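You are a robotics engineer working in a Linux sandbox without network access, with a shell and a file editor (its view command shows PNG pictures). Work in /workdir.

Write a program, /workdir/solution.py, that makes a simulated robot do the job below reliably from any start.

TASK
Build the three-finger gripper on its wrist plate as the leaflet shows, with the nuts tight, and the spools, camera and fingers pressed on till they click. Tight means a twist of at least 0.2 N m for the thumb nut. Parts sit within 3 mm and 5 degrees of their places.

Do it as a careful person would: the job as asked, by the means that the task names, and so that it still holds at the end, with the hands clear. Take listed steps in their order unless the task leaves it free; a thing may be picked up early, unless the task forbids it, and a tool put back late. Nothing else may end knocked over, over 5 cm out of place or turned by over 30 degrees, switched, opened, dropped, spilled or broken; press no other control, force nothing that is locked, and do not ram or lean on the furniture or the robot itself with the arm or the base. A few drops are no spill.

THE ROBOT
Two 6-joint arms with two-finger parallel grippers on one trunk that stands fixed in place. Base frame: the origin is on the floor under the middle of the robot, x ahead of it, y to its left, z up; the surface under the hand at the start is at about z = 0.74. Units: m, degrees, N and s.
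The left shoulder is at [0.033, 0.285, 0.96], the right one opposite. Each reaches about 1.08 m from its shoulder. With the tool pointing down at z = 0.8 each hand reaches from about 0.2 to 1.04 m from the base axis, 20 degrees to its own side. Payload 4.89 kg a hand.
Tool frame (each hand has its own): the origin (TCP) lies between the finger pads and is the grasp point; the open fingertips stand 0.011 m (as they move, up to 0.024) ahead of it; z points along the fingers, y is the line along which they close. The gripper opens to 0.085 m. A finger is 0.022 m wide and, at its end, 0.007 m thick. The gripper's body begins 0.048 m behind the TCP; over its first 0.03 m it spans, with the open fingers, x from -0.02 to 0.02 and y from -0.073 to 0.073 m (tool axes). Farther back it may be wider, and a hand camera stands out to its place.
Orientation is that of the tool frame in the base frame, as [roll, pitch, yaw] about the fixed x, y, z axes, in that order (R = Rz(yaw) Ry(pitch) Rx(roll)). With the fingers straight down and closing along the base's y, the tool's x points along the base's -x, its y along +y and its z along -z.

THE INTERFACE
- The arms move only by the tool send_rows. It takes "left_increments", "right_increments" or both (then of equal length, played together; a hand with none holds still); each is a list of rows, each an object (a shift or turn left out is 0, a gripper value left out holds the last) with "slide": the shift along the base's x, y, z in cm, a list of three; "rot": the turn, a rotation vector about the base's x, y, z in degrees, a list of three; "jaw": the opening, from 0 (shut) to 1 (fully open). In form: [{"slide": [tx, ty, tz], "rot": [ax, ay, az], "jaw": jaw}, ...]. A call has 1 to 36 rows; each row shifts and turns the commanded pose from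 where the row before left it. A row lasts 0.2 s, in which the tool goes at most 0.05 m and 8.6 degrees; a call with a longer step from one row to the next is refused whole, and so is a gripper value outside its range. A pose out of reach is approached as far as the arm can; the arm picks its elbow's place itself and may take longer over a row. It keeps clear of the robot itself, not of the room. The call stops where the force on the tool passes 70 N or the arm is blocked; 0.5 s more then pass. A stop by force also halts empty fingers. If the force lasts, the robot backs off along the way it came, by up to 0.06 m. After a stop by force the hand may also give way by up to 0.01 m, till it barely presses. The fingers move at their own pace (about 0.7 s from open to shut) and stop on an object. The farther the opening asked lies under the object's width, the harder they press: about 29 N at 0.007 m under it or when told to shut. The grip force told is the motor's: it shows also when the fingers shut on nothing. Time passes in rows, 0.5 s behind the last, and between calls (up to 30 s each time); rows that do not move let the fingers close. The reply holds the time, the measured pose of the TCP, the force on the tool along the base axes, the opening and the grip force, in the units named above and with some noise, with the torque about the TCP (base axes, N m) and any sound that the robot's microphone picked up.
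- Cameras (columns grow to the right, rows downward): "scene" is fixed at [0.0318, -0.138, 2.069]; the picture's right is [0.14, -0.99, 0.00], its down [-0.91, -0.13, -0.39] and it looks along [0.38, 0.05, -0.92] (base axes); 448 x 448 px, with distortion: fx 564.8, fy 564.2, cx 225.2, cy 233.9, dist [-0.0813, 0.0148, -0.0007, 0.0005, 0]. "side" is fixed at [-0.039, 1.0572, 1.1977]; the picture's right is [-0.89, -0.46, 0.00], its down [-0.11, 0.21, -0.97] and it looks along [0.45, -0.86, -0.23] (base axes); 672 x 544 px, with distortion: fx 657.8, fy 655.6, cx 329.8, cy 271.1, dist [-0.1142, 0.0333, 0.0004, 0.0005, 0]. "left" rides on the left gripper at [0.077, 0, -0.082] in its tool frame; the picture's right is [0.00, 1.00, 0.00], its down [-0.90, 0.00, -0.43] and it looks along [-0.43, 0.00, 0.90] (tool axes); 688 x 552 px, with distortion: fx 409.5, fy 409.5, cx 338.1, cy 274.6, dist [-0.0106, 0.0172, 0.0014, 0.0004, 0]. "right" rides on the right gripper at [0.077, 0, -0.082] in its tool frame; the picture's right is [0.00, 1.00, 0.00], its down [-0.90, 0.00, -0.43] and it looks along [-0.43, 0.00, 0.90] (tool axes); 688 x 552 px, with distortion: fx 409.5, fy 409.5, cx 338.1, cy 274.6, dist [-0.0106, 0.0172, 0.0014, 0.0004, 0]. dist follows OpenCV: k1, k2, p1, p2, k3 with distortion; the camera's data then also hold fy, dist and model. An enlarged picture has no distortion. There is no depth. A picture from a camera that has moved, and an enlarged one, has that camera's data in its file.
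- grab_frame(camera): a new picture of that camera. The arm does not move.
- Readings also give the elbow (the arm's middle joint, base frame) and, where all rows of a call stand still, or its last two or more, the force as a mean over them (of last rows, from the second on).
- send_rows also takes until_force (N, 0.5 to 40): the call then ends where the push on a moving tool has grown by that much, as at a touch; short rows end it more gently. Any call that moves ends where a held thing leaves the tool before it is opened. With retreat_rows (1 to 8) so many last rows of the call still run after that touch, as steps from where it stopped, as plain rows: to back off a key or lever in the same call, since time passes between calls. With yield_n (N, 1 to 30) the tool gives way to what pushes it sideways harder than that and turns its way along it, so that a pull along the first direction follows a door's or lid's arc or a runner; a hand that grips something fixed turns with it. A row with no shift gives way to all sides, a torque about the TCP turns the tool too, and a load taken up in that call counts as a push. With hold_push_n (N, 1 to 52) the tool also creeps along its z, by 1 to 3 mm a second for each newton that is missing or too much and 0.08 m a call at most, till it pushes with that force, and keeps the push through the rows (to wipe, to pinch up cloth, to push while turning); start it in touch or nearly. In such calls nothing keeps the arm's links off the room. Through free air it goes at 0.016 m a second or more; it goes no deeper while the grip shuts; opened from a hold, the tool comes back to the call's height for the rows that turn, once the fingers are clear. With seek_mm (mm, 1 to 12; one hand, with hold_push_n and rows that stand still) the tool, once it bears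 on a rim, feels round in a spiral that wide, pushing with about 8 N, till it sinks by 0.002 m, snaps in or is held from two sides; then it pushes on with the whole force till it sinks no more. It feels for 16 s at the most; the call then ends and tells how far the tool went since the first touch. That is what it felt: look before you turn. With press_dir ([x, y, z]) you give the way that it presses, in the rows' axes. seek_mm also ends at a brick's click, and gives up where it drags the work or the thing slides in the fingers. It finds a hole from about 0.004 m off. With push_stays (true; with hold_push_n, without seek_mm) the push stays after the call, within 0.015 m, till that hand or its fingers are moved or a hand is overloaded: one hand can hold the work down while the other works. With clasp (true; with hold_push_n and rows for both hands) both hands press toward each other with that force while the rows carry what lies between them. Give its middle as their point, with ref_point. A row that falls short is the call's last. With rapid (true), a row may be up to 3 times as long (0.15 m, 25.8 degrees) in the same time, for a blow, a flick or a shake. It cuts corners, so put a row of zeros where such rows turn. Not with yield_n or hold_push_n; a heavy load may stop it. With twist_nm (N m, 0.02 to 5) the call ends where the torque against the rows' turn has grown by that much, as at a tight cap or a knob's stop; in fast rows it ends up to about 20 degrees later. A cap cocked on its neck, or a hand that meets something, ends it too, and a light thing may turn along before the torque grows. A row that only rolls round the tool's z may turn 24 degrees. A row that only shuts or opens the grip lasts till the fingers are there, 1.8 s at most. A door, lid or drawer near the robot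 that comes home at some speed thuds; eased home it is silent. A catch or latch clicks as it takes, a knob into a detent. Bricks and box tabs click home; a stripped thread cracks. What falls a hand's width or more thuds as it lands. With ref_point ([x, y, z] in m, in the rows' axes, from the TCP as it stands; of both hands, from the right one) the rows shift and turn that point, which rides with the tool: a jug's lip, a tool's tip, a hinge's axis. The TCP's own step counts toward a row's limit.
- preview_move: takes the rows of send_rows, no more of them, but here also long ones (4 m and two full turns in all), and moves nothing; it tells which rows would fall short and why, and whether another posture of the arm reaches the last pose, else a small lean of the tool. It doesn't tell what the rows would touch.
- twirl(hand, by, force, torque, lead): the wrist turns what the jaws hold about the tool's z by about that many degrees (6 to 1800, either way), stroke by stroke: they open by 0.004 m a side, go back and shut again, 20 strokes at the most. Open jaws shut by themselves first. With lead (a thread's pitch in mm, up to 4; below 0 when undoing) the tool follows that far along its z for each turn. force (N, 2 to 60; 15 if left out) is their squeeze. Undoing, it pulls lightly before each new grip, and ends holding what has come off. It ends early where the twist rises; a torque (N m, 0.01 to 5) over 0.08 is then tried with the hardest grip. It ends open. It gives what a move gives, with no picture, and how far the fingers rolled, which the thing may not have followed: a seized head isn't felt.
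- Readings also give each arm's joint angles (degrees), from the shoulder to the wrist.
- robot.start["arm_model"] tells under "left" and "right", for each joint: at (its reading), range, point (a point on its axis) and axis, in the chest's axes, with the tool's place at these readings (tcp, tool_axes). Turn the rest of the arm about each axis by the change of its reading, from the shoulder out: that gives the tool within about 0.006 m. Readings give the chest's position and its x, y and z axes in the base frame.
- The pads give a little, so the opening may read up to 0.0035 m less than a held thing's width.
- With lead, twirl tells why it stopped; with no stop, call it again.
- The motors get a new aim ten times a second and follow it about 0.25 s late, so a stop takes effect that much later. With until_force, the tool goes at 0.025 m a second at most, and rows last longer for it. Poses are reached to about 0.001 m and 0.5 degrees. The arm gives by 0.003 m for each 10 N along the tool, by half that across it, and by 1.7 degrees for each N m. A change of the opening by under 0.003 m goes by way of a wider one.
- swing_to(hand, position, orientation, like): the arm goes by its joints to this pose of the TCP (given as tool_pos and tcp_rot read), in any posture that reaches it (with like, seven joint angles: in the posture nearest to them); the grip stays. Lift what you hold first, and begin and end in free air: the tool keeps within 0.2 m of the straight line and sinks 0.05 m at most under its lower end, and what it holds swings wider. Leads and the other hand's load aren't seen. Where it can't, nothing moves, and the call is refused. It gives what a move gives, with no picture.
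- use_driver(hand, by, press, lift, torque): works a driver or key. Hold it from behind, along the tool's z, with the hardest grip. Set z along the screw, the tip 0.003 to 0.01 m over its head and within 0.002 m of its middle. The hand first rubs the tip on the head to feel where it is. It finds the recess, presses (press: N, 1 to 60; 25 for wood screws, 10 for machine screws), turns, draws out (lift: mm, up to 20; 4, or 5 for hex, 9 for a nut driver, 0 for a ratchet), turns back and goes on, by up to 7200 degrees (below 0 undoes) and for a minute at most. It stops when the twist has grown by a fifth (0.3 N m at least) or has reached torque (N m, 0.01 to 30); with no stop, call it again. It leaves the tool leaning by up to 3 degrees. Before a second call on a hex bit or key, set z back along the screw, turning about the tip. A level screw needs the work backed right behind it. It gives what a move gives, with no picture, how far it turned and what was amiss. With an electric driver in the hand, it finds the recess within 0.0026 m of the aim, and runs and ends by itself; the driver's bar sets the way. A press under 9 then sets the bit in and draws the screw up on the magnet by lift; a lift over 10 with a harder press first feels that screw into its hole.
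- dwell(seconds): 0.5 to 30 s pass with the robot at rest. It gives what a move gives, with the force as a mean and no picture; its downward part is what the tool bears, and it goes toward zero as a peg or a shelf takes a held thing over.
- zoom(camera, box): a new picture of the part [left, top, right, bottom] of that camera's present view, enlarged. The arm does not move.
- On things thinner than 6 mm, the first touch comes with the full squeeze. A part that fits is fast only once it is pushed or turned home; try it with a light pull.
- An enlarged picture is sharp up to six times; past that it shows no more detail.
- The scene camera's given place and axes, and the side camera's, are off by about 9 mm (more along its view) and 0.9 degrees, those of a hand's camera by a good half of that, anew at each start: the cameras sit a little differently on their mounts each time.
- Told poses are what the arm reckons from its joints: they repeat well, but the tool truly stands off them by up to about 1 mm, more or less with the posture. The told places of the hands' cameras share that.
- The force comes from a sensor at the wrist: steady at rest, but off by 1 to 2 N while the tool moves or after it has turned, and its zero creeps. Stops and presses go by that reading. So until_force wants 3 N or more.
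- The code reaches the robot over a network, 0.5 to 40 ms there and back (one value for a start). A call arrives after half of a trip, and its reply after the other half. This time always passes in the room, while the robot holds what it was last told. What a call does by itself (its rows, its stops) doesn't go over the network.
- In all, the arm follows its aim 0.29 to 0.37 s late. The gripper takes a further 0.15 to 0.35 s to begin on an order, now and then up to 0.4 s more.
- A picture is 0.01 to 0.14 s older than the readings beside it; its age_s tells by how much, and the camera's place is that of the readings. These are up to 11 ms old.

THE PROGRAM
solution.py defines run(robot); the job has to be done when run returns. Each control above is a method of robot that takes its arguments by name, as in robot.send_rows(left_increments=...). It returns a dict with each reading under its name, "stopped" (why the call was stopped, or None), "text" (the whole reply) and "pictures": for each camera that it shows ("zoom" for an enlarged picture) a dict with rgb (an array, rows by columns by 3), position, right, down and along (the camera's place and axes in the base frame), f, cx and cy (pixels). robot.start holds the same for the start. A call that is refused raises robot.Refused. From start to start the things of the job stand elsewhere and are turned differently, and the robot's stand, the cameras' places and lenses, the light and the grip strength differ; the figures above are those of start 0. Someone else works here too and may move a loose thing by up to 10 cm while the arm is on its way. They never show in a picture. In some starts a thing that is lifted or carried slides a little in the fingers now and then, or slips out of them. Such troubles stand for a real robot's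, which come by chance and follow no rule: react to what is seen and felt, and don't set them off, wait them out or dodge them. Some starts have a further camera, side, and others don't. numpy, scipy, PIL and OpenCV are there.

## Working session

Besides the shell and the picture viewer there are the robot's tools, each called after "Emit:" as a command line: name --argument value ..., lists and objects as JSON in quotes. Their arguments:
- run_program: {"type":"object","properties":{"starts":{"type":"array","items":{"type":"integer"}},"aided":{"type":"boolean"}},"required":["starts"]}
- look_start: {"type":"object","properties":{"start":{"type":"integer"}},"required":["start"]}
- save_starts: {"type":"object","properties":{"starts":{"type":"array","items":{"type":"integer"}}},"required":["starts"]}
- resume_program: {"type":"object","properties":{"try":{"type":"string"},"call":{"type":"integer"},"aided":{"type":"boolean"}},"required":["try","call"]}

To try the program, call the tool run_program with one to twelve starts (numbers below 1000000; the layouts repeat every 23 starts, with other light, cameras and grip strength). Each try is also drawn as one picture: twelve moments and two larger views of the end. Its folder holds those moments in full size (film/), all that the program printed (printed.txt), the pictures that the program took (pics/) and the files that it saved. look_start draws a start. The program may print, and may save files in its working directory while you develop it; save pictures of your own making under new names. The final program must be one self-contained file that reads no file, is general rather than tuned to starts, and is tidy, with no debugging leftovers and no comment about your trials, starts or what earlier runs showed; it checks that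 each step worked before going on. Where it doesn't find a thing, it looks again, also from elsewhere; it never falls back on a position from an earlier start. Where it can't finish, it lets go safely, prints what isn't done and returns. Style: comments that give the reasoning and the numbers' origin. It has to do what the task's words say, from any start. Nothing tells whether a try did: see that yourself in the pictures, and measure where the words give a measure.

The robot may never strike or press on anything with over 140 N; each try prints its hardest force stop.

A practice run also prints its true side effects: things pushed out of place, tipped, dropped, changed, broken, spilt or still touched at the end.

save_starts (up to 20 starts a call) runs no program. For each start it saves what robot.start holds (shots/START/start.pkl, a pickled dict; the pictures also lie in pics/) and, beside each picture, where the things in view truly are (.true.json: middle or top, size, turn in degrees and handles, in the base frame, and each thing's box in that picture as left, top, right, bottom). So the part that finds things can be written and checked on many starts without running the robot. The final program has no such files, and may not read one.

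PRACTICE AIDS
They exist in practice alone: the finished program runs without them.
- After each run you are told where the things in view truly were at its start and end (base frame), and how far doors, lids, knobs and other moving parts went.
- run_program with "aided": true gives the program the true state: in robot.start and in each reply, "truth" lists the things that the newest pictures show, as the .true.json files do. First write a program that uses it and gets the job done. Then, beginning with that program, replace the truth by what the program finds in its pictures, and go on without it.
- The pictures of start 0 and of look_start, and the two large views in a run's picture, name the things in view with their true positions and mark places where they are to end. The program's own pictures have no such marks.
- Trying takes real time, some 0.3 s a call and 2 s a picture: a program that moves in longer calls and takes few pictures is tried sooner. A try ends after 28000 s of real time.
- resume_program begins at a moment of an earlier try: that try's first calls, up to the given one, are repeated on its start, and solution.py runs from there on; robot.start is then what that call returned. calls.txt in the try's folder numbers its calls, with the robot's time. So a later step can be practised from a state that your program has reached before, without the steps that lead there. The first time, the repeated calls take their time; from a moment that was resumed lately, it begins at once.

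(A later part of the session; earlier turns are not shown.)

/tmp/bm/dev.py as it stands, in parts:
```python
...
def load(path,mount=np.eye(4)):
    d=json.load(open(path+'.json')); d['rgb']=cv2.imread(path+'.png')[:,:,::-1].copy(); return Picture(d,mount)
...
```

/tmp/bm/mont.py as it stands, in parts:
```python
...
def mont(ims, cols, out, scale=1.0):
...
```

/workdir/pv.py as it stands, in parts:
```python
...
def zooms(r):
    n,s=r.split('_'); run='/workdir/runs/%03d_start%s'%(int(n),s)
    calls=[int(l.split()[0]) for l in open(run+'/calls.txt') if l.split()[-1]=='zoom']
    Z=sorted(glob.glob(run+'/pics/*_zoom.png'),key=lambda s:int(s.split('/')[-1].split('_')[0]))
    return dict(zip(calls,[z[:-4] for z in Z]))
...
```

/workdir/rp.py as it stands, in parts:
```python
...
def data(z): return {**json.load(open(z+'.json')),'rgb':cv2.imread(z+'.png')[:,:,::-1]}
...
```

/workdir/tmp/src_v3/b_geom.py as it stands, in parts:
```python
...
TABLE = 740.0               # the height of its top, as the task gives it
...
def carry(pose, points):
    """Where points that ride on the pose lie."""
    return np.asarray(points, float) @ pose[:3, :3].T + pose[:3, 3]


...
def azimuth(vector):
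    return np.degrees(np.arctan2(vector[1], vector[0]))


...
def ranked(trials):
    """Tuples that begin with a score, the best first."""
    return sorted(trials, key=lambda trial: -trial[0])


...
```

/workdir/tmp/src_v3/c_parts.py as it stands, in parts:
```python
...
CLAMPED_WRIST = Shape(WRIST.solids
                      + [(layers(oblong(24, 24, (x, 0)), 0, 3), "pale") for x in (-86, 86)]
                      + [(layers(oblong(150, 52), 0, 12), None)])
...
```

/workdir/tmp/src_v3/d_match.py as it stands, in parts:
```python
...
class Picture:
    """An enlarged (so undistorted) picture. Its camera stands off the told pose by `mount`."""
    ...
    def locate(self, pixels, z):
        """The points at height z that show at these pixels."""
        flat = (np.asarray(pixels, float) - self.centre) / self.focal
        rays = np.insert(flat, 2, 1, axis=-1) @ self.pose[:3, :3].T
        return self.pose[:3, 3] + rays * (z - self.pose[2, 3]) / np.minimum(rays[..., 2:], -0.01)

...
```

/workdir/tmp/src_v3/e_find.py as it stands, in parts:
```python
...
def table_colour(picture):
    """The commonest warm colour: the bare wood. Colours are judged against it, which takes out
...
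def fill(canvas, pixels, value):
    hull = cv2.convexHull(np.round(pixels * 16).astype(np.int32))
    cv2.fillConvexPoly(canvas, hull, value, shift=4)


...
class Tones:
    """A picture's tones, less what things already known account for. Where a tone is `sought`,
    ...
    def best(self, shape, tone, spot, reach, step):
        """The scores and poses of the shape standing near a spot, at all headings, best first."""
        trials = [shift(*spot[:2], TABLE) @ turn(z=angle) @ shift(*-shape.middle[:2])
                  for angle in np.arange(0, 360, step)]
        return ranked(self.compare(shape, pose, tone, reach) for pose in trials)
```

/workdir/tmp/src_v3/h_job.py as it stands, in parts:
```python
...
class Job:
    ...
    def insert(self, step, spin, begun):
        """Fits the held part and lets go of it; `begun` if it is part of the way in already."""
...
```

```bash
cd /workdir && cat src/a_head.py && cat src/d_match.py && grep -n "def first_that_works" -A14 src/*.py; ls shots | wc -l; ls runs | wc -l; ls runs/027_start23010/pics | head -5
```

```text
"""Builds the three-finger gripper on its wrist plate, in the order of the leaflet.

Every part is found by its colour, located by fitting its edges to close pictures, taken by the arm
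that gets at it best, measured again between the fingers, fitted under force control and finally
checked by height, sound and sight. A part that has been moved or has fallen is searched for, and
set upright if need be.

Lengths are in mm, angles in degrees and poses are 4 x 4 matrices in the base frame.
"""
import contextlib
import functools
import itertools
import re

import cv2
import numpy as np
from scipy import ndimage
from scipy.spatial import ConvexHull
from scipy.spatial.transform import Rotation


class Setback(Exception):
    """A step did not work; it may be tried again."""


class Dropped(Setback):
    """The part is no longer between the fingers."""


def first_that_works(action, choices):
    """Tries the action with each choice in turn, till one brings no setback."""
    for choice in choices[:-1]:
        with contextlib.suppress(Setback):
            return action(choice)
    return action(choices[-1])


# ------------------------------------------------------------------------------------------------
# Pictures, and fitting shapes to their edges
# ------------------------------------------------------------------------------------------------

def sample(image, pixels):
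    """The image between its pixels; pixels is (rows, columns, 2)."""
    pixels = np.asarray(pixels, np.float32)
    return cv2.remap(image, pixels[..., 0], pixels[..., 1], cv2.INTER_LINEAR,
                     borderMode=cv2.BORDER_REPLICATE)


class Picture:
    """An enlarged (so undistorted) picture. Its camera stands off the told pose by `mount`."""

    def __init__(self, data, mount=np.eye(4), error=0.0):
        self.rgb = np.asarray(data["rgb"], np.float32)
        self.size = np.array(self.rgb.shape[1::-1])
        self.focal = data["f"]
        self.centre = np.array([data["cx"], data["cy"]]) - 0.5
        self.told = shift(*1000 * np.array(data["position"]) + error)
        axes = np.array([data["right"], data["down"], data["along"]]).T
        self.told[:3, :3] = Rotation.from_matrix(axes).as_matrix()
        self.pose = self.told @ mount
        self.smooth = cv2.GaussianBlur(self.rgb, (0, 0), 1.1)
        self.slopes = [cv2.Sobel(self.smooth, cv2.CV_32F, *way) / 8 for way in ((1, 0), (0, 1))]
        # Most of a picture is plain, so its median slope is the grain.
        self.grain = max(0.3, np.median(length(self.slopes[0][::4, ::4])))
        self.jaws = []

    def pixels(self, seen):
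        """Where points, given in the camera's frame, show."""
        return seen[..., :2] / np.maximum(seen[..., 2:], 1) * self.focal + self.centre

    def project(self, points):
        return self.pixels(carry(inverse(self.pose), points))

    def locate(self, pixels, z):
        """The points at height z that show at these pixels."""
        flat = (np.asarray(pixels, float) - self.centre) / self.focal
        rays = np.insert(flat, 2, 1, axis=-1) @ self.pose[:3, :3].T
        return self.pose[:3, 3] + rays * (z - self.pose[2, 3]) / np.minimum(rays[..., 2:], -0.01)

    def contains(self, pixels, border=4):
        return ((pixels > border) & (pixels < self.size - 1 - border)).all(-1)

    def shows(self, points, cover, grown=0.8):
        """Which points are in the frame and behind neither the jaws nor the covering things."""
        return (self.contains(self.project(points))
                & in_sight(self.pose[:3, 3], points, self.jaws + list(cover), grown))

    def contrast(self, pixels, normals):
        """The colour's slope across an edge, at (edge points, trial places, 2)."""
        return length(sum(sample(slope, pixels) * normals[:, k, None, None]
                          for k, slope in enumerate(self.slopes)))

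    def trust(self, contrast):
        """From 0 for grain to 1 for a clear edge; the strongest edges count no more than that."""
        return contrast ** 2 / (contrast ** 2 + (3.5 * self.grain) ** 2)


class Outline:
    """The edges of one shape in one picture, and where the picture has edges near them."""

    def __init__(self, picture, shape, pose, cover=()):
        self.picture = picture
        shown = shape.edges_from(carry(inverse(pose), picture.pose[:3, 3]))
        free = picture.shows(carry(pose, shape.points[shown]), cover)
        self.share = free.mean()
        self.points, self.tangents = shape.points[shown[free]], shape.tangents[shown[free]]
        seen = carry(inverse(picture.pose) @ pose, self.points)
        self.at = picture.pixels(seen)
        along = picture.project(carry(pose, self.points + 0.1 * self.tangents)) - self.at
        self.normals = along[:, ::-1] * [1, -1] / (length(along)[:, None] + 1e-9)
        self.scale = picture.focal / max(carry(inverse(picture.pose) @ pose, shape.middle)[2], 1)
        self.found, self.weights = self.at, np.zeros(len(self.at))

    def slide(self, reach):
        """Shifts the whole outline to where it lies on the most edges."""
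        span = reach * self.scale
        steps = np.arange(-span, span, max(1.5, span / 25))
        trials = np.array(list(itertools.product(steps, steps)))
        some = slice(None, None, 1 + len(self.at) // 150)
        contrast = self.picture.contrast(self.at[some, None] + trials, self.normals[some])
        score = np.log1p(contrast / (3.5 * self.picture.grain)).mean(0)
        score *= 1 - 0.1 * (length(trials) / span) ** 2
        self.found, self.weights = self.at + trials[score.argmax()], np.ones(len(self.at))

    def snap(self, reach):
        """Finds, across the outline at each point, the best edge within reach."""
        span = max(2.5, reach * self.scale)
        steps = np.arange(-np.ceil(span) - 1, np.ceil(span) + 2)
        trials = self.at[:, None] + steps[:, None] * self.normals[:, None]
        contrast = self.picture.contrast(trials, self.normals)
        before, here, after = contrast[:, :-2], contrast[:, 1:-1], contrast[:, 2:]
        peaks = here * ((here >= before) & (here > after))
        best = (np.sqrt(peaks) * np.exp(-0.5 * (steps[1:-1] / span) ** 2)).argmax(1)
        pick = np.arange(len(best)), best
        bend = np.minimum(before[pick] - 2 * here[pick] + after[pick], -1e-6)
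        offset = steps[1:-1][best] + np.clip((before[pick] - after[pick]) / (2 * bend), -1, 1)
        self.found = self.at + offset[:, None] * self.normals
        self.weights = self.picture.trust(peaks[pick])

    def misses(self, pose):
        """How far, in mm, the shape at this pose is from the edges found."""
        now = self.picture.project(carry(pose, self.points))
        return ((now - self.found) * self.normals).sum(1) / self.scale

    def support(self):
        """The share of the outline that lies on an edge of the picture."""
        if len(self.at) < 8:
            return 0.0
        self.snap(0.6)
        off = length(self.found - self.at) / max(1.2, 0.45 * self.scale)
        return float(np.mean(self.weights / (1 + off ** 4)))


def adjust(sights, spread, search, reaches=(1.5, 0.8, 0.5), numbers=0.0):
    """Finds the numbers that put shapes on their pictures' edges.

    sights(numbers) lists (picture, shape, pose, cover); `spread` is how far from 0 each number
    is expected to be, and `search` how far off the shapes may show at first.
    """
    spread = np.asarray(spread, float)
    free = np.flatnonzero(spread)
    numbers = numbers + np.zeros(len(spread))
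    for stage, reach in enumerate((search,) + tuple(reaches)):
        if not reach:
            continue
        outlines = [Outline(*sight) for sight in sights(numbers)]
        for outline in outlines:
            if len(outline.at):
                outline.snap(reach) if stage else outline.slide(reach)

        def misses(trial):
            return np.concatenate([outline.misses(sight[2])
                                   for outline, sight in zip(outlines, sights(trial))])

        # Neighbouring points err alike, so an outline counts as at most 60 readings. They are
        # good to 0.15 mm in the end, and worse while wrong edges are within reach.
        error = 0.6 * (reach - 0.25) if stage else 0.1 * reach
        trust = np.concatenate([o.weights * 60 / max(60, len(o.at)) for o in outlines]) / error ** 2
        miss = misses(numbers)
        slopes = np.array([(misses(numbers + 0.01 * spread * (np.arange(len(spread)) == k)) - miss)
                           / 0.01 for k in free]).T
        step = np.zeros(len(free))
        for _ in range(5):
            weighted = slopes.T * trust / (1 + ((miss + slopes @ step) / (0.4 * reach)) ** 2)
            step = np.linalg.solve(weighted @ slopes + np.eye(len(free)),
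                                   -weighted @ miss - numbers[free] / spread[free])
        numbers[free] += step * spread[free]
    return numbers


def fit(pictures, shape, pose, spread, search, cover=(), about=None, **options):
    """The pose near the given one that suits the pictures best, and its support in them."""
    about = shape.middle if about is None else about
    step = adjust(lambda s: [(p, shape, nudged(pose, s, about), cover) for p in pictures],
                  spread, search, **options)
    pose = nudged(pose, step, about)
    return pose, np.mean([Outline(p, shape, pose, cover).support() for p in pictures])

src/a_head.py:30:def first_that_works(action, choices):
src/a_head.py-31-    """Tries the action with each choice in turn, till one brings no setback."""
src/a_head.py-32-    for choice in choices[:-1]:
src/a_head.py-33-        with contextlib.suppress(Setback):
src/a_head.py-34-            return action(choice)
src/a_head.py-35-    return action(choices[-1])
src/a_head.py-36-
30
109
000_left.json
000_left.png
000_right.json
000_right.png
000_scene.json
```

```bash
cd /workdir && sed -n 150,274p src/g_bench.py && cat pv.py && cat st.py && ls runs && cat src/f_arm.py
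```

```text
    def fixtures(self):
        return self.assembly() + [(RACK, self.rack), (LEAFLET, self.leaflet)]

    def known(self, *without):
        return self.fixtures() + [part.body for part in self.loose if part not in without]

    def obstacles(self, *without):
        return self.known(*without) + self.clutter + [ROBOT_STAND]

    def seat(self, step):
        _, host, seat = STEPS[step]
        return (self.plate if host is None else self.fitted[host].pose) @ seat

    def add(self, part):
        self.loose = [part] + [other for other in self.loose if not other.clashes([part])]

    def supply(self, kind):
        return [part for part in self.loose if part.kind is kind]

    def surplus(self, kind):
        """How many more parts of this kind are known than needed; below 0 if some are missing."""
        return len(self.supply(kind)) - sum(name == kind.name and step not in self.fitted
                                            for step, (name, _, _) in enumerate(STEPS))

    def within(self, point):
        """Whether a point is on the free part of this job's stretch of the table."""
        x, y = (point - self.plate[:3, 3])[:2]
        return (-265 < x < 440 and abs(y) < 620
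                and all(shape.distance(point) > 0 for shape, _ in self.clutter))

    def overview(self, picture):
        """Finds the plate, the rack and the leaflet in a picture of the whole table."""
        tones = Tones(picture, table_colour(picture))

        def find(shape, tone):
            """A second pass allows for the perspective at the place that the first one finds."""
            rough = tones.best(shape, tone, picture.locate(picture.size / 2, TABLE), 400, 10)
            return ranked(tones.best(shape, tone, carry(pose, shape.middle), 50, 10)[0]
                          for _, pose in rough[:4])[0]

        plate_score, plate = find(CLAMPED_WRIST, "dark")
        tones.explain(CLAMPED_WRIST, plate)
        rack_score, rack = find(FULL_RACK, "red")
        if plate_score < 0.7 or rack_score < 0.5:
            raise Setback("the wrist plate and the rack are not in view")
        # The leaflet stands beyond the plate and faces the robot.
        beyond = shift(plate[0, 3] + 220, plate[1, 3], TABLE)
        leaflet = ranked(tones.compare(LEAFLET, beyond @ turn(z=angle - 90), "pale", 200)
                         for angle in range(-25, 26, 5))[0][1]
        self.plate, self.rack = plate, rack
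        self.leaflet = fit([picture], LEAFLET, leaflet, [20, 20, 0, 0, 0, 5], 0,
                           reaches=(20, 12, 8, 5, 3))[0]

    def move_plate(self, plate):
        """The overview errs alike for all three fixtures, so they are corrected together."""
        error = shift(*(plate - self.plate)[:2, 3])
        self.plate, self.rack, self.leaflet = plate, error @ self.rack, error @ self.leaflet

    def refine(self, pictures):
        """Fits the rack and the leaflet to pictures from the hands."""
        self.rack = fit(pictures, RACK, self.rack, [6, 6, 0, 0, 0, 3], 0, reaches=(8, 6, 3, 1.5))[0]
        self.leaflet = fit(pictures, LEAFLET, self.leaflet, [12, 12, 0, 0, 0, 3], 0,
                           reaches=(20, 15, 10, 6, 3))[0]

    def map_clutter(self, survey):
        """Fences off the wall and the table beyond the survey, and notes the large things beside
        the kit as blocks as high as the tallest of them, a box with a webcam on it."""
        (x, y), top = self.plate[:2, 3], TABLE + 135
        self.clutter = [slab((x + 450, 2000), (-2000, 2000), (0, 2000))]
        self.clutter += [slab((x - 260, 2000), (y + 640 * side, 2000 * side), (0, top))
                         for side in (-1, 1)]
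        xs, ys = np.arange(-240, 331, 10), np.arange(-640, 641, 10)
        cells = self.plate[:3, 3] + block(xs, ys, [0])
        taken = np.zeros(len(cells), bool)
        for picture, wood in survey:
            tones, pixels = Tones(picture, wood, self.known()), picture.project(cells)
            strange = sample(tones.maps["any"] * (1 - tones.spent), pixels[None])[0]
            taken |= (strange > 0.7) & picture.contains(pixels)
        labels, count = ndimage.label(ndimage.binary_opening(taken.reshape(len(xs), len(ys))))
        for label in range(1, count + 1):
            patch = cells[labels.ravel() == label]
            if len(patch) > 20 and length(patch.mean(0) - self.plate[:3, 3]) > 380:
                self.clutter.append((Shape([(layers(patch[:, :2], TABLE, top), None)], spacing=10),
                                     np.eye(4)))

    def notice(self, picture, wood, doubtful=lambda part: False):
        """Brings the standing parts up to date with a picture. One picture doesn't tell for sure
        what a fallen part is, nor which way up, so doubtful ones in new places are left out."""
        seen, kept = [], [part for part in self.loose if not part.standing]
        tones = Tones(picture, wood,
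                      self.assembly() + [(LEAFLET, self.leaflet)] + [part.body for part in kept])

        def accept(trials):
            score, part = (ranked(judge(tones, *trial) for trial in trials) + [(0, None)])[0]
            if score > 1:
                seen.append(part)
                tones.explain(*part.body)
            return score > 1

        standing = [part for part in self.loose if part.standing]
        for part in sorted(standing, key=lambda part: -part.kind.shape.height):
            shown = picture.shows(carry(part.pose, part.kind.shape.corners), tones.cover, 0).mean()
            colour, pose = tones.compare(*part.body, part.kind.tone, 5) if shown else (0, None)
            if colour > 0.5 and accept([(part.kind, pose)]):
                continue
            if colour > 0.5 and shown < 1:
                tones.explain(*part.body)
            if colour > 0.5 or shown < 0.7:
                kept.append(part)
        for slot in RACK_SLOTS:
            foot = self.rack @ shift(*slot, RACK_FLOOR)
            if (picture.contains(picture.project(foot[:3, 3]))
                    and all(length((part.pose - foot)[:3, 3]) > 20 for part in seen + kept)):
                accept((kind, tones.compare(kind.shape, foot @ turn(z=facing), "red", 8)[1])
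                       for kind in (KINDS["thumb"], KINDS["finger"]) for facing in (0, 180))
        tones.explain(RACK, self.rack)
        for tone in ("dark", "gold", "teal", "pale"):
            tried = []
            while spots := [spot for spot in tones.spots(tone, 20) if spot[2] not in tried]:
                tried.append(spots[0][2])
                accept(guesses(tones, tone, *spots[0]))
        self.loose = seen + [part for part in kept if not part.clashes(seen)]
        for part in seen:
            if doubtful(part) and not any(part.is_at(old.pose, 8, 10) for old in standing):
                self.loose.remove(part)
"""pv.py cols scale RUN:from-to ...: montage of a clean run's zoom pictures, labelled by call."""
import sys,glob,cv2,json,numpy as np
from mont import mont
def zooms(r):
    n,s=r.split('_'); run='/workdir/runs/%03d_start%s'%(int(n),s)
    calls=[int(l.split()[0]) for l in open(run+'/calls.txt') if l.split()[-1]=='zoom']
    Z=sorted(glob.glob(run+'/pics/*_zoom.png'),key=lambda s:int(s.split('/')[-1].split('_')[0]))
    return dict(zip(calls,[z[:-4] for z in Z]))
if __name__=='__main__':
    ims=[]
    for a in sys.argv[3:]:
        r,rng=a.split(':'); lo,hi=map(int,(rng+'-'+rng).split('-')[:2])
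        for c,z in zooms(r).items():
            if lo<=c<=hi:
                im=(255*(cv2.imread(z+'.png')/255)**.75).astype(np.uint8); cv2.putText(im,str(c),(5,35),0,1.3,(0,255,255),3); ims.append(im)
    mont(ims,int(sys.argv[1]),'/workdir/tmp/m.png',float(sys.argv[2])); print(len(ims))
"""Loads a saved job state offline."""
from dev import *
import core, pickle
class U(pickle.Unpickler):
    def persistent_load(s,p): return getattr(core,p[1]) if p[0]=='g' else core.KINDS[p[1]] if p[0]=='k' else None
def state(path): return U(open('/workdir/runs/'+path,'rb')).load()
002_start0
003_start0
004_start0
005_start0
006_start0
006_start11
006_start12
006_start2
006_start5
006_start9
007_start0
007_start9
008_start0
008_start9
009_start0
009_start11
009_start2
009_start5
010_start23
010_start25
011_start23
012_start12
012_start9
013_start1
013_start10
013_start13
013_start3
013_start4
013_start6
013_start7
013_start8
014_start4
015_start0
015_start10
015_start11
015_start12
015_start2
015_start4
015_start5
015_start8
016_start1
016_start13
016_start2
016_start3
016_start4
016_start6
016_start7
016_start9
017_start0
017_start1
017_start10
017_start11
017_start12
017_start13
017_start3
017_start4
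017_start5
017_start6
017_start8
017_start9
018_start3
018_start7
019_start1
019_start12
019_start2
019_start4
019_start7
019_start9
020_start1
020_start12
020_start4
021_start12
021_start4
022_start101
022_start14
022_start15
022_start16
022_start17
022_start18
022_start19
022_start202
022_start303
022_start404
023_start19
024_start19
025_start1234
025_start20
025_start21
025_start22
025_start2718
025_start3141
025_start32
025_start42
025_start5005
025_start517
025_start7777
025_start9001
027_start115018
027_start11505
027_start13806
027_start16107
027_start20709
027_start2300
027_start23010
027_start4601
027_start46012
027_start69016
027_start6902
027_start92017

# ------------------------------------------------------------------------------------------------
# The arms
# ------------------------------------------------------------------------------------------------

def pointing_down(point, yaw):
    return shift(*point) @ turn(z=yaw) @ DOWN


def raised(pose, z):
    return shift(z=z - pose[2, 3]) @ pose


def line(start, goal, step=45.0):
    """Poses for rows along a straight line; a row may go 50 mm and turn 8.6 degrees."""
    move = np.r_[goal[:3, 3] - start[:3, 3], turn_between(start, goal)]
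    count = int(max(length(move[:3]) / step, length(move[3:]) / 8.5)) + 1
    return [nudged(start, move * (k + 1) / count) for k in range(count)]


class Arm:
    """One arm with its gripper and camera."""

    def __init__(self, robot, name):
        self.robot, self.name, self.reply = robot, name, robot.start
        self.side = 1 if name == "left" else -1
        self.base = 1000 * np.add(robot.start["chest position"],
                                  robot.start["arm_model"][name]["point"][0])
        self.lens = robot.start["pictures"][name]
        self.mount = np.eye(4)          # how the camera truly sits
        self.error = np.zeros(3)        # by this its told places are shifted to suit the bench
        self.bias = np.zeros(6)         # by this the tool's readings are brought to suit them
        # The camera may be told to sit off its usual place, by more than the readings' 1 mm error.
        off = carry(inverse(self.pose @ HAND_CAMERA), 1000 * np.array(self.lens["position"]))
        self.camera = HAND_CAMERA @ shift(*off * (abs(off) > 1.2))
        self.asked, self.gripping = self.opening, False
        self.heard, self.wood = "", None
        # Out of the other arm's way and of the scene camera's view of the work.
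        self.rest = pointing_down(self.base + [360, 180 * self.side, 160], 0)

    @property
    def pose(self):
        pose = shift(*1000 * np.array(self.reply[self.name + "_tool_pos"]))
        angles = self.reply[self.name + "_tcp_rot"]
        pose[:3, :3] = Rotation.from_euler("xyz", angles, degrees=True).as_matrix()
        return nudged(pose, self.bias)

    @property
    def opening(self):
        return 1000 * self.reply[self.name + "_grip_width"]

    @property
    def lift(self):
        """The upward force on the tool."""
        return self.reply[self.name + "_wrist_force"][2]

    def bearing(self, point):
        """Where the arm heads when its wrist is at this point: the wrist is 127 mm to one side."""
        x, y = np.asarray(point)[:2] - self.base[:2]
        return np.degrees(np.arctan2(y, x) + self.side * np.arcsin(127 / max(np.hypot(x, y), 127)))

    def posture(self, pose):
        """How far the pose is inside the arm's range (in mm or degrees, whichever is nearer its
        end), and points along the wrist and forearm. The lengths are those of the arm model."""
        wrist = carry(pose, (0, 0, -242))
        out, across = turn(z=self.bearing(wrist))[:3, :2].T
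        axis = np.cross(pose[:3, 2], across)
        bend = np.degrees(np.arcsin(min(length(axis), 1)))
        axis = axis / max(length(axis), 1e-6)
        fore = wrist - 100 * axis + 127 * self.side * across
        ahead, above = (fore - self.base) @ out, fore[2] - self.base[2]
        span = np.hypot(ahead, above)
        roll = np.degrees(np.arccos(np.clip(-pose[:3, 0] @ axis, -1, 1)))
        # Nearer to its own shoulder than this, the robot holds the hand back.
        beside = length((carry(pose, HAND.corners) - self.base)[:, :2]).min()
        slack = min(808 - span, span - 151, ahead - 70, beside - 135, bend - 25, 170 - roll)
        rise = np.arctan2(above, ahead) + np.arccos(
            np.clip((span ** 2 + 425 ** 2 - 392 ** 2) / (2 * 425 * span), -1, 1))
        elbow = self.base + 425 * (np.cos(rise) * out + np.sin(rise) * UP)
        return slack, np.vstack([wrist, wrist - 100 * axis, np.linspace(fore, elbow, 5)])

    def room(self, pose, opening, things, enough):
        """The least room between the arm at this pose and the things. Its joints are 60 mm in
        radius, and get a margin."""
        bones = self.posture(pose)[1]
        return min(hand_room(pose, opening, things, enough),
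                   *(shape.distance(carry(inverse(at), bones)).min() - 78 for shape, at in things))

    def sweep(self, start, goal):
        """Poses for rows that go round the arm's base and keep the wrist within its turn."""
        def numbers(pose):
            x, y, z = pose[:3, 3] - self.base
            tilt = turn_onto(-UP, pose[:3, 2])
            bearing = self.bearing(carry(pose, (0, 0, -242)))
            yaw = bearing + wrap(heading(turn(*-tilt) @ pose) - bearing)
            return np.array([azimuth((x, y)), np.hypot(x, y), z, yaw, *tilt])

        def pose_of(angle, radius, z, yaw, *tilt):
            point = self.base + carry(turn(z=angle), (radius, 0, z))
            return shift(*point) @ turn(*tilt) @ turn(z=yaw) @ DOWN

        first, last = numbers(start), numbers(goal)
        change = abs(last - first)
        way = length([np.radians(change[0]) * max(first[1], last[1]), change[1], change[2]])
        count = int(max(way / 45, (change[3] + length(change[4:])) / 8.3)) + 1
        return [pose_of(*row) for row in np.linspace(first, last, count + 1)[1:]]

    def call(self, control, **arguments):
        """Runs a control of the robot. Returns why it ended early, if it did so as was asked."""
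        try:
            reply = getattr(self.robot, control)(**arguments)
        except self.robot.Refused as refusal:
            raise Setback(f"a move was refused ({refusal})") from None
        self.reply, why = {**self.reply, **reply}, reply.get("stopped") or ""
        self.heard += str(reply.get("heard") or "")
        # A part that slips out as a call ends is not reported, but the jaws close up.
        emptied = self.gripping and self.opening < self.asked + 2
        if emptied or "left the tool" in why:
            self.gripping &= not emptied
            raise Dropped("it slipped out of the fingers")
        if "passed its limit" in why or "blocked" in why:
            raise Setback(why)
        return why

    def follow(self, path, opening=None, **options):
        """Plays the poses as rows. Returns whether the touch asked for ended them."""
        while path:
            path = line(self.pose, path[0], 49.5) + path[1:]
            poses, path = [self.pose] + path[:36], path[36:]
            rows = [{"slide": ((b[:3, 3] - a[:3, 3]) / 10).tolist(),
                     "rot": turn_between(a, b).round(6).tolist()} for a, b in zip(poses, poses[1:])]
            if opening is not None and opening != self.asked:
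                rows[0]["jaw"] = min(opening / FULL_OPENING, 1.0)
                self.asked, self.gripping = opening, False
            if self.call("send_rows", **{self.name + "_increments": rows}, **options):
                return True
        return False

    def move(self, goal, step=45.0, **options):
        return self.follow(line(self.pose, goal, step), **options)

    def lower(self, stages, force=6.0):
        """Goes straight down till it meets that force. Each stage is a way and its step per row:
        the arm stops 0.3 s late, which adds about 5 N for each mm of step."""
        depths = np.cumsum([way / np.ceil(way / step) for way, step in stages if way > 0
                            for _ in np.arange(np.ceil(way / step))])
        return self.follow([shift(z=-depth) @ self.pose for depth in depths], until_force=force)

    def open_to(self, opening):
        self.follow([self.pose], opening)

    def grip(self, width):
        self.open_to(width - 8)         # 7 mm under its width gives the full squeeze
        if abs(self.opening - width) > 2.5:
            raise Setback("the fingers did not close on it")
        self.gripping = True

    def twirl(self, lead, torque):
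        """Screws in by about three turns, and ends with open jaws. Returns why it stopped."""
        self.asked, self.gripping = None, False
        return self.call("twirl", hand=self.name, by=1800, lead=lead, torque=torque)

    def picture(self, point, width):
        """A picture about that wide round the point, enlarged as far as it stays sharp."""
        seen = carry(inverse(self.pose @ self.camera @ self.mount), point)
        scale = self.lens["f"] / max(seen[2], 1)
        size = np.array(self.lens["rgb"].shape[1::-1])
        half = size / 2 * np.clip(width * scale / size[0], 1 / 6, 1)
        middle = np.clip(seen[:2] * scale + [self.lens["cx"], self.lens["cy"]], half, size - half)
        self.call("zoom", camera=self.name, box=np.r_[middle - half, middle + half].tolist())
        picture = Picture(self.reply["pictures"]["zoom"], self.mount, self.error)
        # The tool's readings stand up to 1 mm off its camera's; bring them into line.
        tool = picture.told @ inverse(self.camera)
        self.bias = self.bias + np.r_[(tool - self.pose)[:3, 3], turn_between(self.pose, tool)]
        picture.jaws = jaw_bodies(tool, self.opening + PAD_GIVE)
        return picture
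```

```bash
cd /workdir && export OMP_NUM_THREADS=1 && cat > /tmp/t20.py <<'E'
import sys,time,glob; sys.path.insert(0,'/workdir')
from rp import *
seen={}
for run in sorted(glob.glob('/workdir/runs/*_start*')):
    for z in sorted(glob.glob(run+'/pics/*_zoom.json'),key=lambda s:int(s.split('/')[-1].split('_')[0]))[:2]:
        if json.load(open(z))['position'][2]>1.6 and os.path.exists(z[:-5]+'.png'): seen[int(run.split('start')[-1])]=z[:-5]; break
print(len(seen)); ims=[]
pickle.dump(seen,open('/tmp/scenes.pkl','wb'))
for n,z in seen.items():
    p=Picture(data(z)); t=Tones(p,table_colour(p))
    im=np.ascontiguousarray(p.rgb[:,:,::-1].astype(np.uint8))
    bare=ndimage.binary_opening(t.maps['any']<0.5,iterations=2)
    labels,c=ndimage.label(bare); big=labels==np.bincount(labels.ravel())[1:].argmax()+1
    im[big]=im[big]*[1,1,.6]; im[bare&~big]=im[bare&~big]*[1,.6,1]
    h=cv2.convexHull(np.argwhere(big)[:,::-1].astype(np.int32)); cv2.polylines(im,[h],True,(0,0,255),2)
    cv2.putText(im,str(n),(5,35),0,1.3,(0,255,255),3); ims.append(im)
mont(ims,9,'tmp/m.png',.45)
E
timeout 200 python /tmp/t20.py
```

```text
50
```

View /workdir/tmp/m.png

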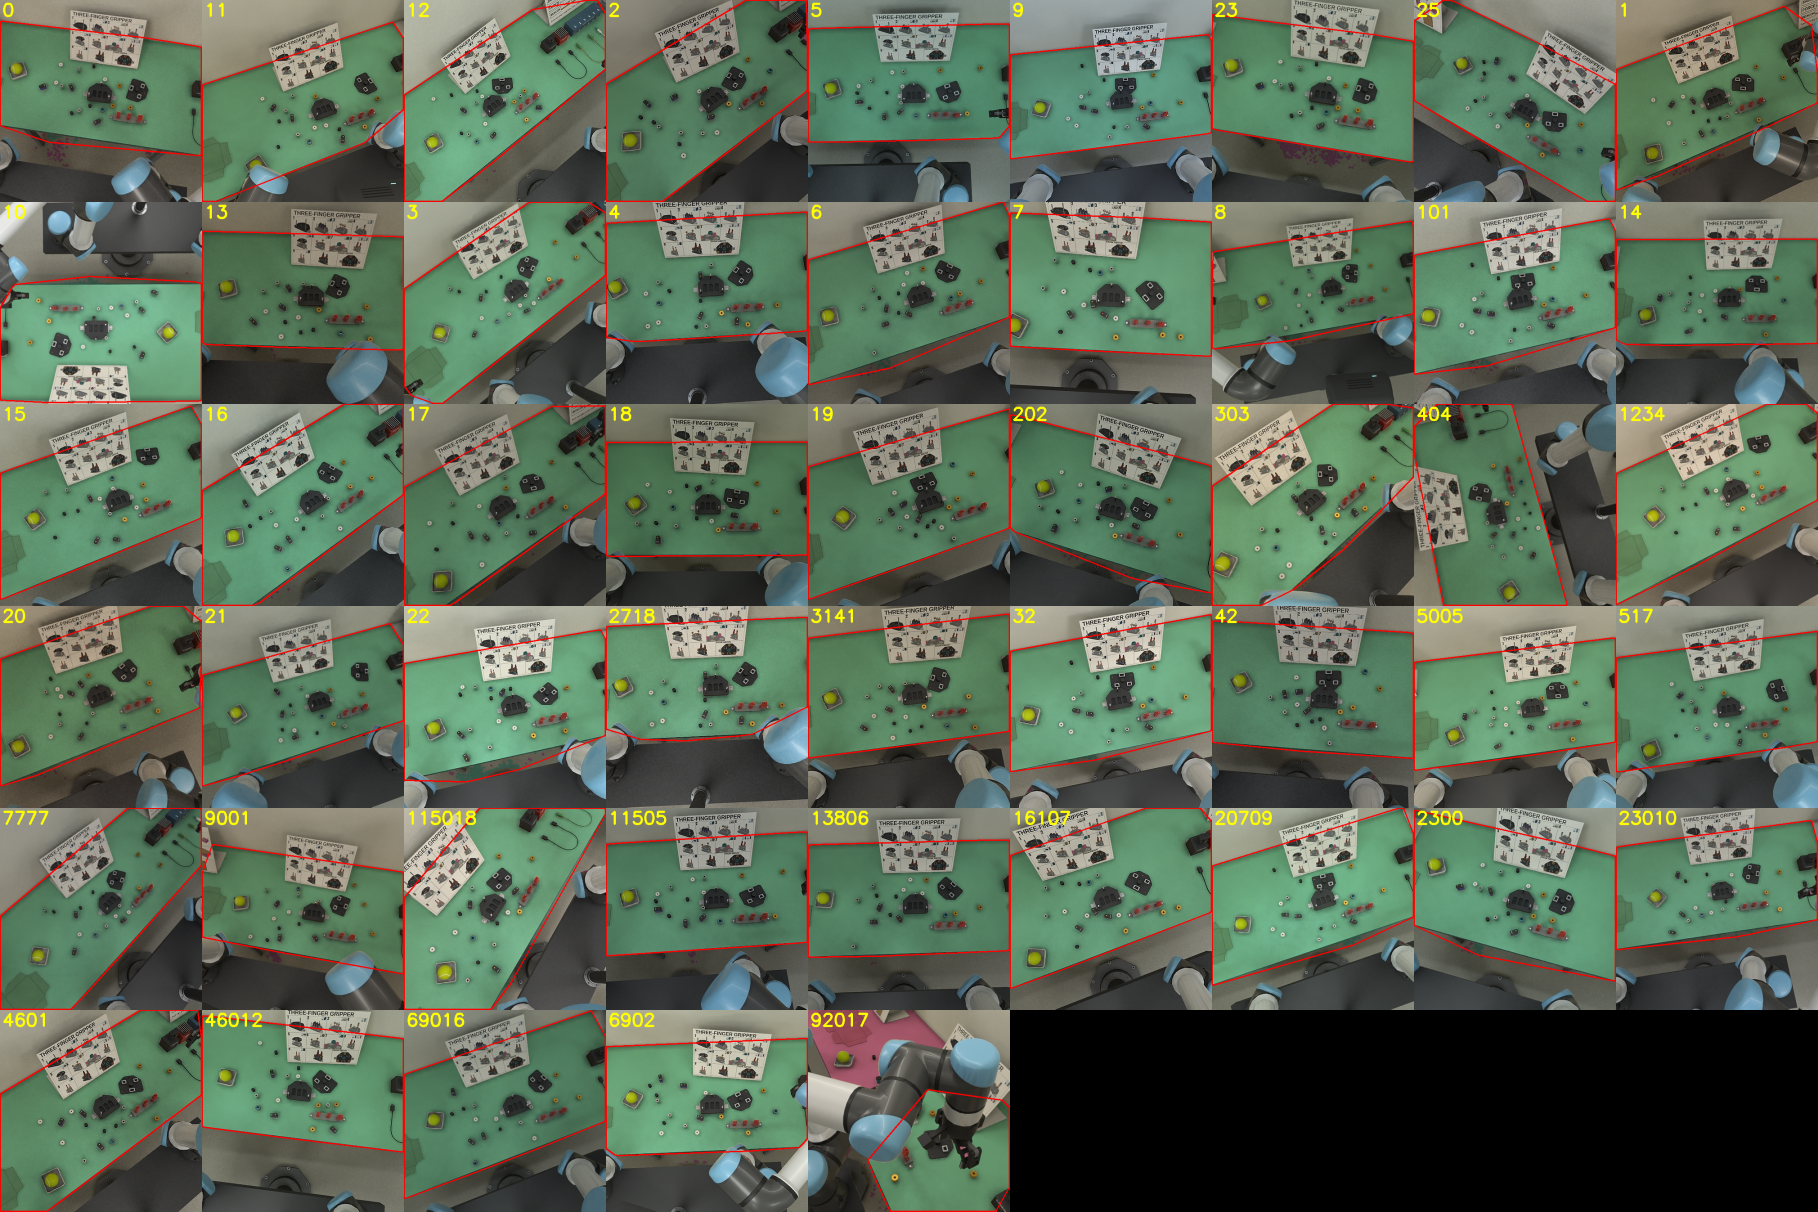

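```bash
cd /workdir && export OMP_NUM_THREADS=1 && cat ed.py && cat > /tmp/t21.py <<'E'
import sys,time,glob; sys.path.insert(0,'/workdir')
from rp import *
seen=pickle.load(open('/tmp/scenes.pkl','rb')); items=list(seen.items())+[(-92017,zooms('27_92017')[5])]
def truth(n):
    n=abs(n)
    for m in (n,n%23):
        for cam in ('scene','left','right','side'):
            f=f'/workdir/shots/{m}/pics/000_{cam}.true.json'
            if os.path.exists(f):
                for t in json.load(open(f))['things']:
                    if 'wrist' in t['name']: return t.get('centre'),m==n
for n,z in items[int(sys.argv[1])::2]:
    picture=Picture(data(z)); out=[]
    for masked in (0,1):
        tones=Tones(picture,table_colour(picture))
        if masked:
            labels,c=ndimage.label(ndimage.binary_opening(tones.maps['any']<0.5,iterations=2)); big=labels==np.bincount(labels.ravel())[1:].argmax()+1
            m=np.zeros(big.shape,np.uint8); core.fill(m,np.argwhere(big)[:,::-1],1); tones.maps['dark']*=m
        def find(shape, tone):
            rough = tones.best(shape, tone, picture.locate(picture.size / 2, TABLE), 400, 10)
            return ranked(tones.best(shape, tone, carry(pose, shape.middle), 50, 10)[0] for _, pose in rough[:4])[0]
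        s,pl=find(CLAMPED_WRIST,'dark'); out.append('%.2f %s %4.0f'%(s,pl[:2,3].round(),azimuth(pl[:2,0])))
    print(n,*out,truth(n),sep=' | ',flush=True)
E
(timeout 150 python /tmp/t21.py 0 > /tmp/o0 & timeout 150 python /tmp/t21.py 1 > /tmp/o1; wait); cat /tmp/o0 /tmp/o1
```

```text
def sub(path, a, b, count=1):
    path='/workdir/'+path
    s=open(path).read(); assert a in s, (path,a); open(path,'w').write(s.replace(a,b,count))
def between(path, a, b, new):
    path='/workdir/'+path
    s=open(path).read(); i=s.index(a); j=s.index(b,i) if b else len(s); open(path,'w').write(s[:i]+new+s[j:])
0 | 0.92 [638. -42.]  -90 | 0.92 [638. -42.]  -90 | None
12 | 0.93 [717. -62.]  -90 | 0.93 [717. -62.]  -90 | None
5 | 0.91 [ 552. -268.]  -90 | 0.91 [ 552. -268.]  -90 | None
23 | 0.93 [610. -52.]  -90 | 0.93 [610. -52.]  -90 | None
1 | 0.92 [ 491. -170.]  -90 | 0.92 [ 491. -170.]  -90 | None
13 | 0.92 [ 518. -131.]  -90 | 0.92 [ 518. -131.]  -90 | None
4 | 0.94 [ 459. -114.]  -90 | 0.94 [ 459. -114.]  -90 | None
7 | 0.93 [ 611. -153.]  -90 | 0.93 [ 611. -153.]  -90 | None
101 | 0.89 [ 556. -100.]  -90 | 0.89 [ 556. -100.]  -90 | None
15 | 0.93 [ 524. -202.]  -90 | 0.93 [ 524. -202.]  -90 | None
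17 | 0.89 [ 480. -119.]  -90 | 0.89 [ 480. -119.]  -90 | None
19 | 0.88 [ 534. -167.]  -90 | 0.88 [ 534. -167.]  -90 | None
303 | 0.90 [461. -91.]  -90 | 0.90 [461. -91.]  -90 | None
1234 | 0.92 [ 557. -230.]  -90 | 0.92 [ 557. -230.]  -90 | None
21 | 0.90 [ 486. -165.]  -90 | 0.90 [ 486. -165.]  -90 | None
2718 | 0.95 [ 481. -116.]  -90 | 0.95 [ 481. -116.]  -90 | None
32 | 0.90 [ 558. -108.]  -90 | 0.90 [ 558. -108.]  -90 | None
5005 | 0.90 [ 488. -206.]  -90 | 0.90 [ 488. -206.]  -90 | None
7777 | 0.89 [533. -88.]  -90 | 0.89 [533. -88.]  -90 | None
115018 | 0.95 [539. -50.]  -90 | 0.95 [539. -50.]  -90 | None
13806 | 0.93 [ 624. -102.]  -90 | 0.93 [ 624. -102.]  -90 | None
20709 | 0.87 [ 551. -104.]  -90 | 0.87 [ 551. -104.]  -90 | None
23010 | 0.86 [ 129. -508.]   90 | 0.89 [ 614. -260.]  -90 | None
46012 | 0.91 [716. -44.]  -90 | 0.91 [716. -44.]  -90 | None
6902 | 0.94 [ 499. -210.]  -90 | 0.94 [ 499. -210.]  -90 | None
-92017 | 0.94 [ 506. -158.]  -90 | 0.94 [ 506. -158.]  -90 | None
11 | 0.93 [ 444. -165.]  -90 | 0.93 [ 444. -165.]  -90 | None
2 | 0.93 [ 512. -189.]  -90 | 0.93 [ 512. -189.]  -90 | None
9 | 0.91 [553. -88.]  -90 | 0.91 [553. -88.]  -90 | None
25 | 0.94 [ 500. -205.]  -90 | 0.94 [ 500. -205.]  -90 | None
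10 | 0.92 [ 599. -269.]  -90 | 0.92 [ 599. -269.]  -90 | None
3 | 0.94 [563. -98.]  -90 | 0.94 [563. -98.]  -90 | None
6 | 0.94 [ 629. -113.]  -90 | 0.94 [ 629. -113.]  -90 | None
8 | 0.88 [ 483. -107.]  -90 | 0.88 [ 483. -107.]  -90 | None
14 | 0.95 [ 515. -187.]  -90 | 0.95 [ 515. -187.]  -90 | None
16 | 0.94 [ 562. -197.]  -90 | 0.94 [ 562. -197.]  -90 | None
18 | 0.91 [514. -47.]  -90 | 0.91 [514. -47.]  -90 | None
202 | 0.92 [504. -47.]  -90 | 0.92 [504. -47.]  -90 | None
404 | 0.93 [ 499. -136.]  -90 | 0.93 [ 499. -136.]  -90 | None
20 | 0.94 [ 618. -237.]  -90 | 0.94 [ 618. -237.]  -90 | None
22 | 0.92 [ 506. -156.]  -90 | 0.92 [ 506. -156.]  -90 | None
3141 | 0.95 [ 498. -151.]  -90 | 0.95 [ 498. -151.]  -90 | None
42 | 0.90 [ 550. -161.]  -90 | 0.90 [ 550. -161.]  -90 | None
517 | 0.94 [ 464. -149.]  -90 | 0.94 [ 464. -149.]  -90 | None
9001 | 0.94 [511. -93.]  -90 | 0.94 [511. -93.]  -90 | None
11505 | 0.94 [ 578. -276.]  -90 | 0.94 [ 578. -276.]  -90 | None
16107 | 0.91 [ 612. -158.]  -90 | 0.91 [ 612. -158.]  -90 | None
2300 | 0.93 [623. -55.]  -90 | 0.93 [623. -55.]  -90 | None
4601 | 0.91 [ 496. -215.]  -90 | 0.91 [ 496. -215.]  -90 | None
69016 | 0.93 [ 545. -207.]  -90 | 0.93 [ 545. -207.]  -90 | None
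92017 | 0.84 [ 836. -255.]   50 | 0.89 [ 773. -271.]  -20 | None
```

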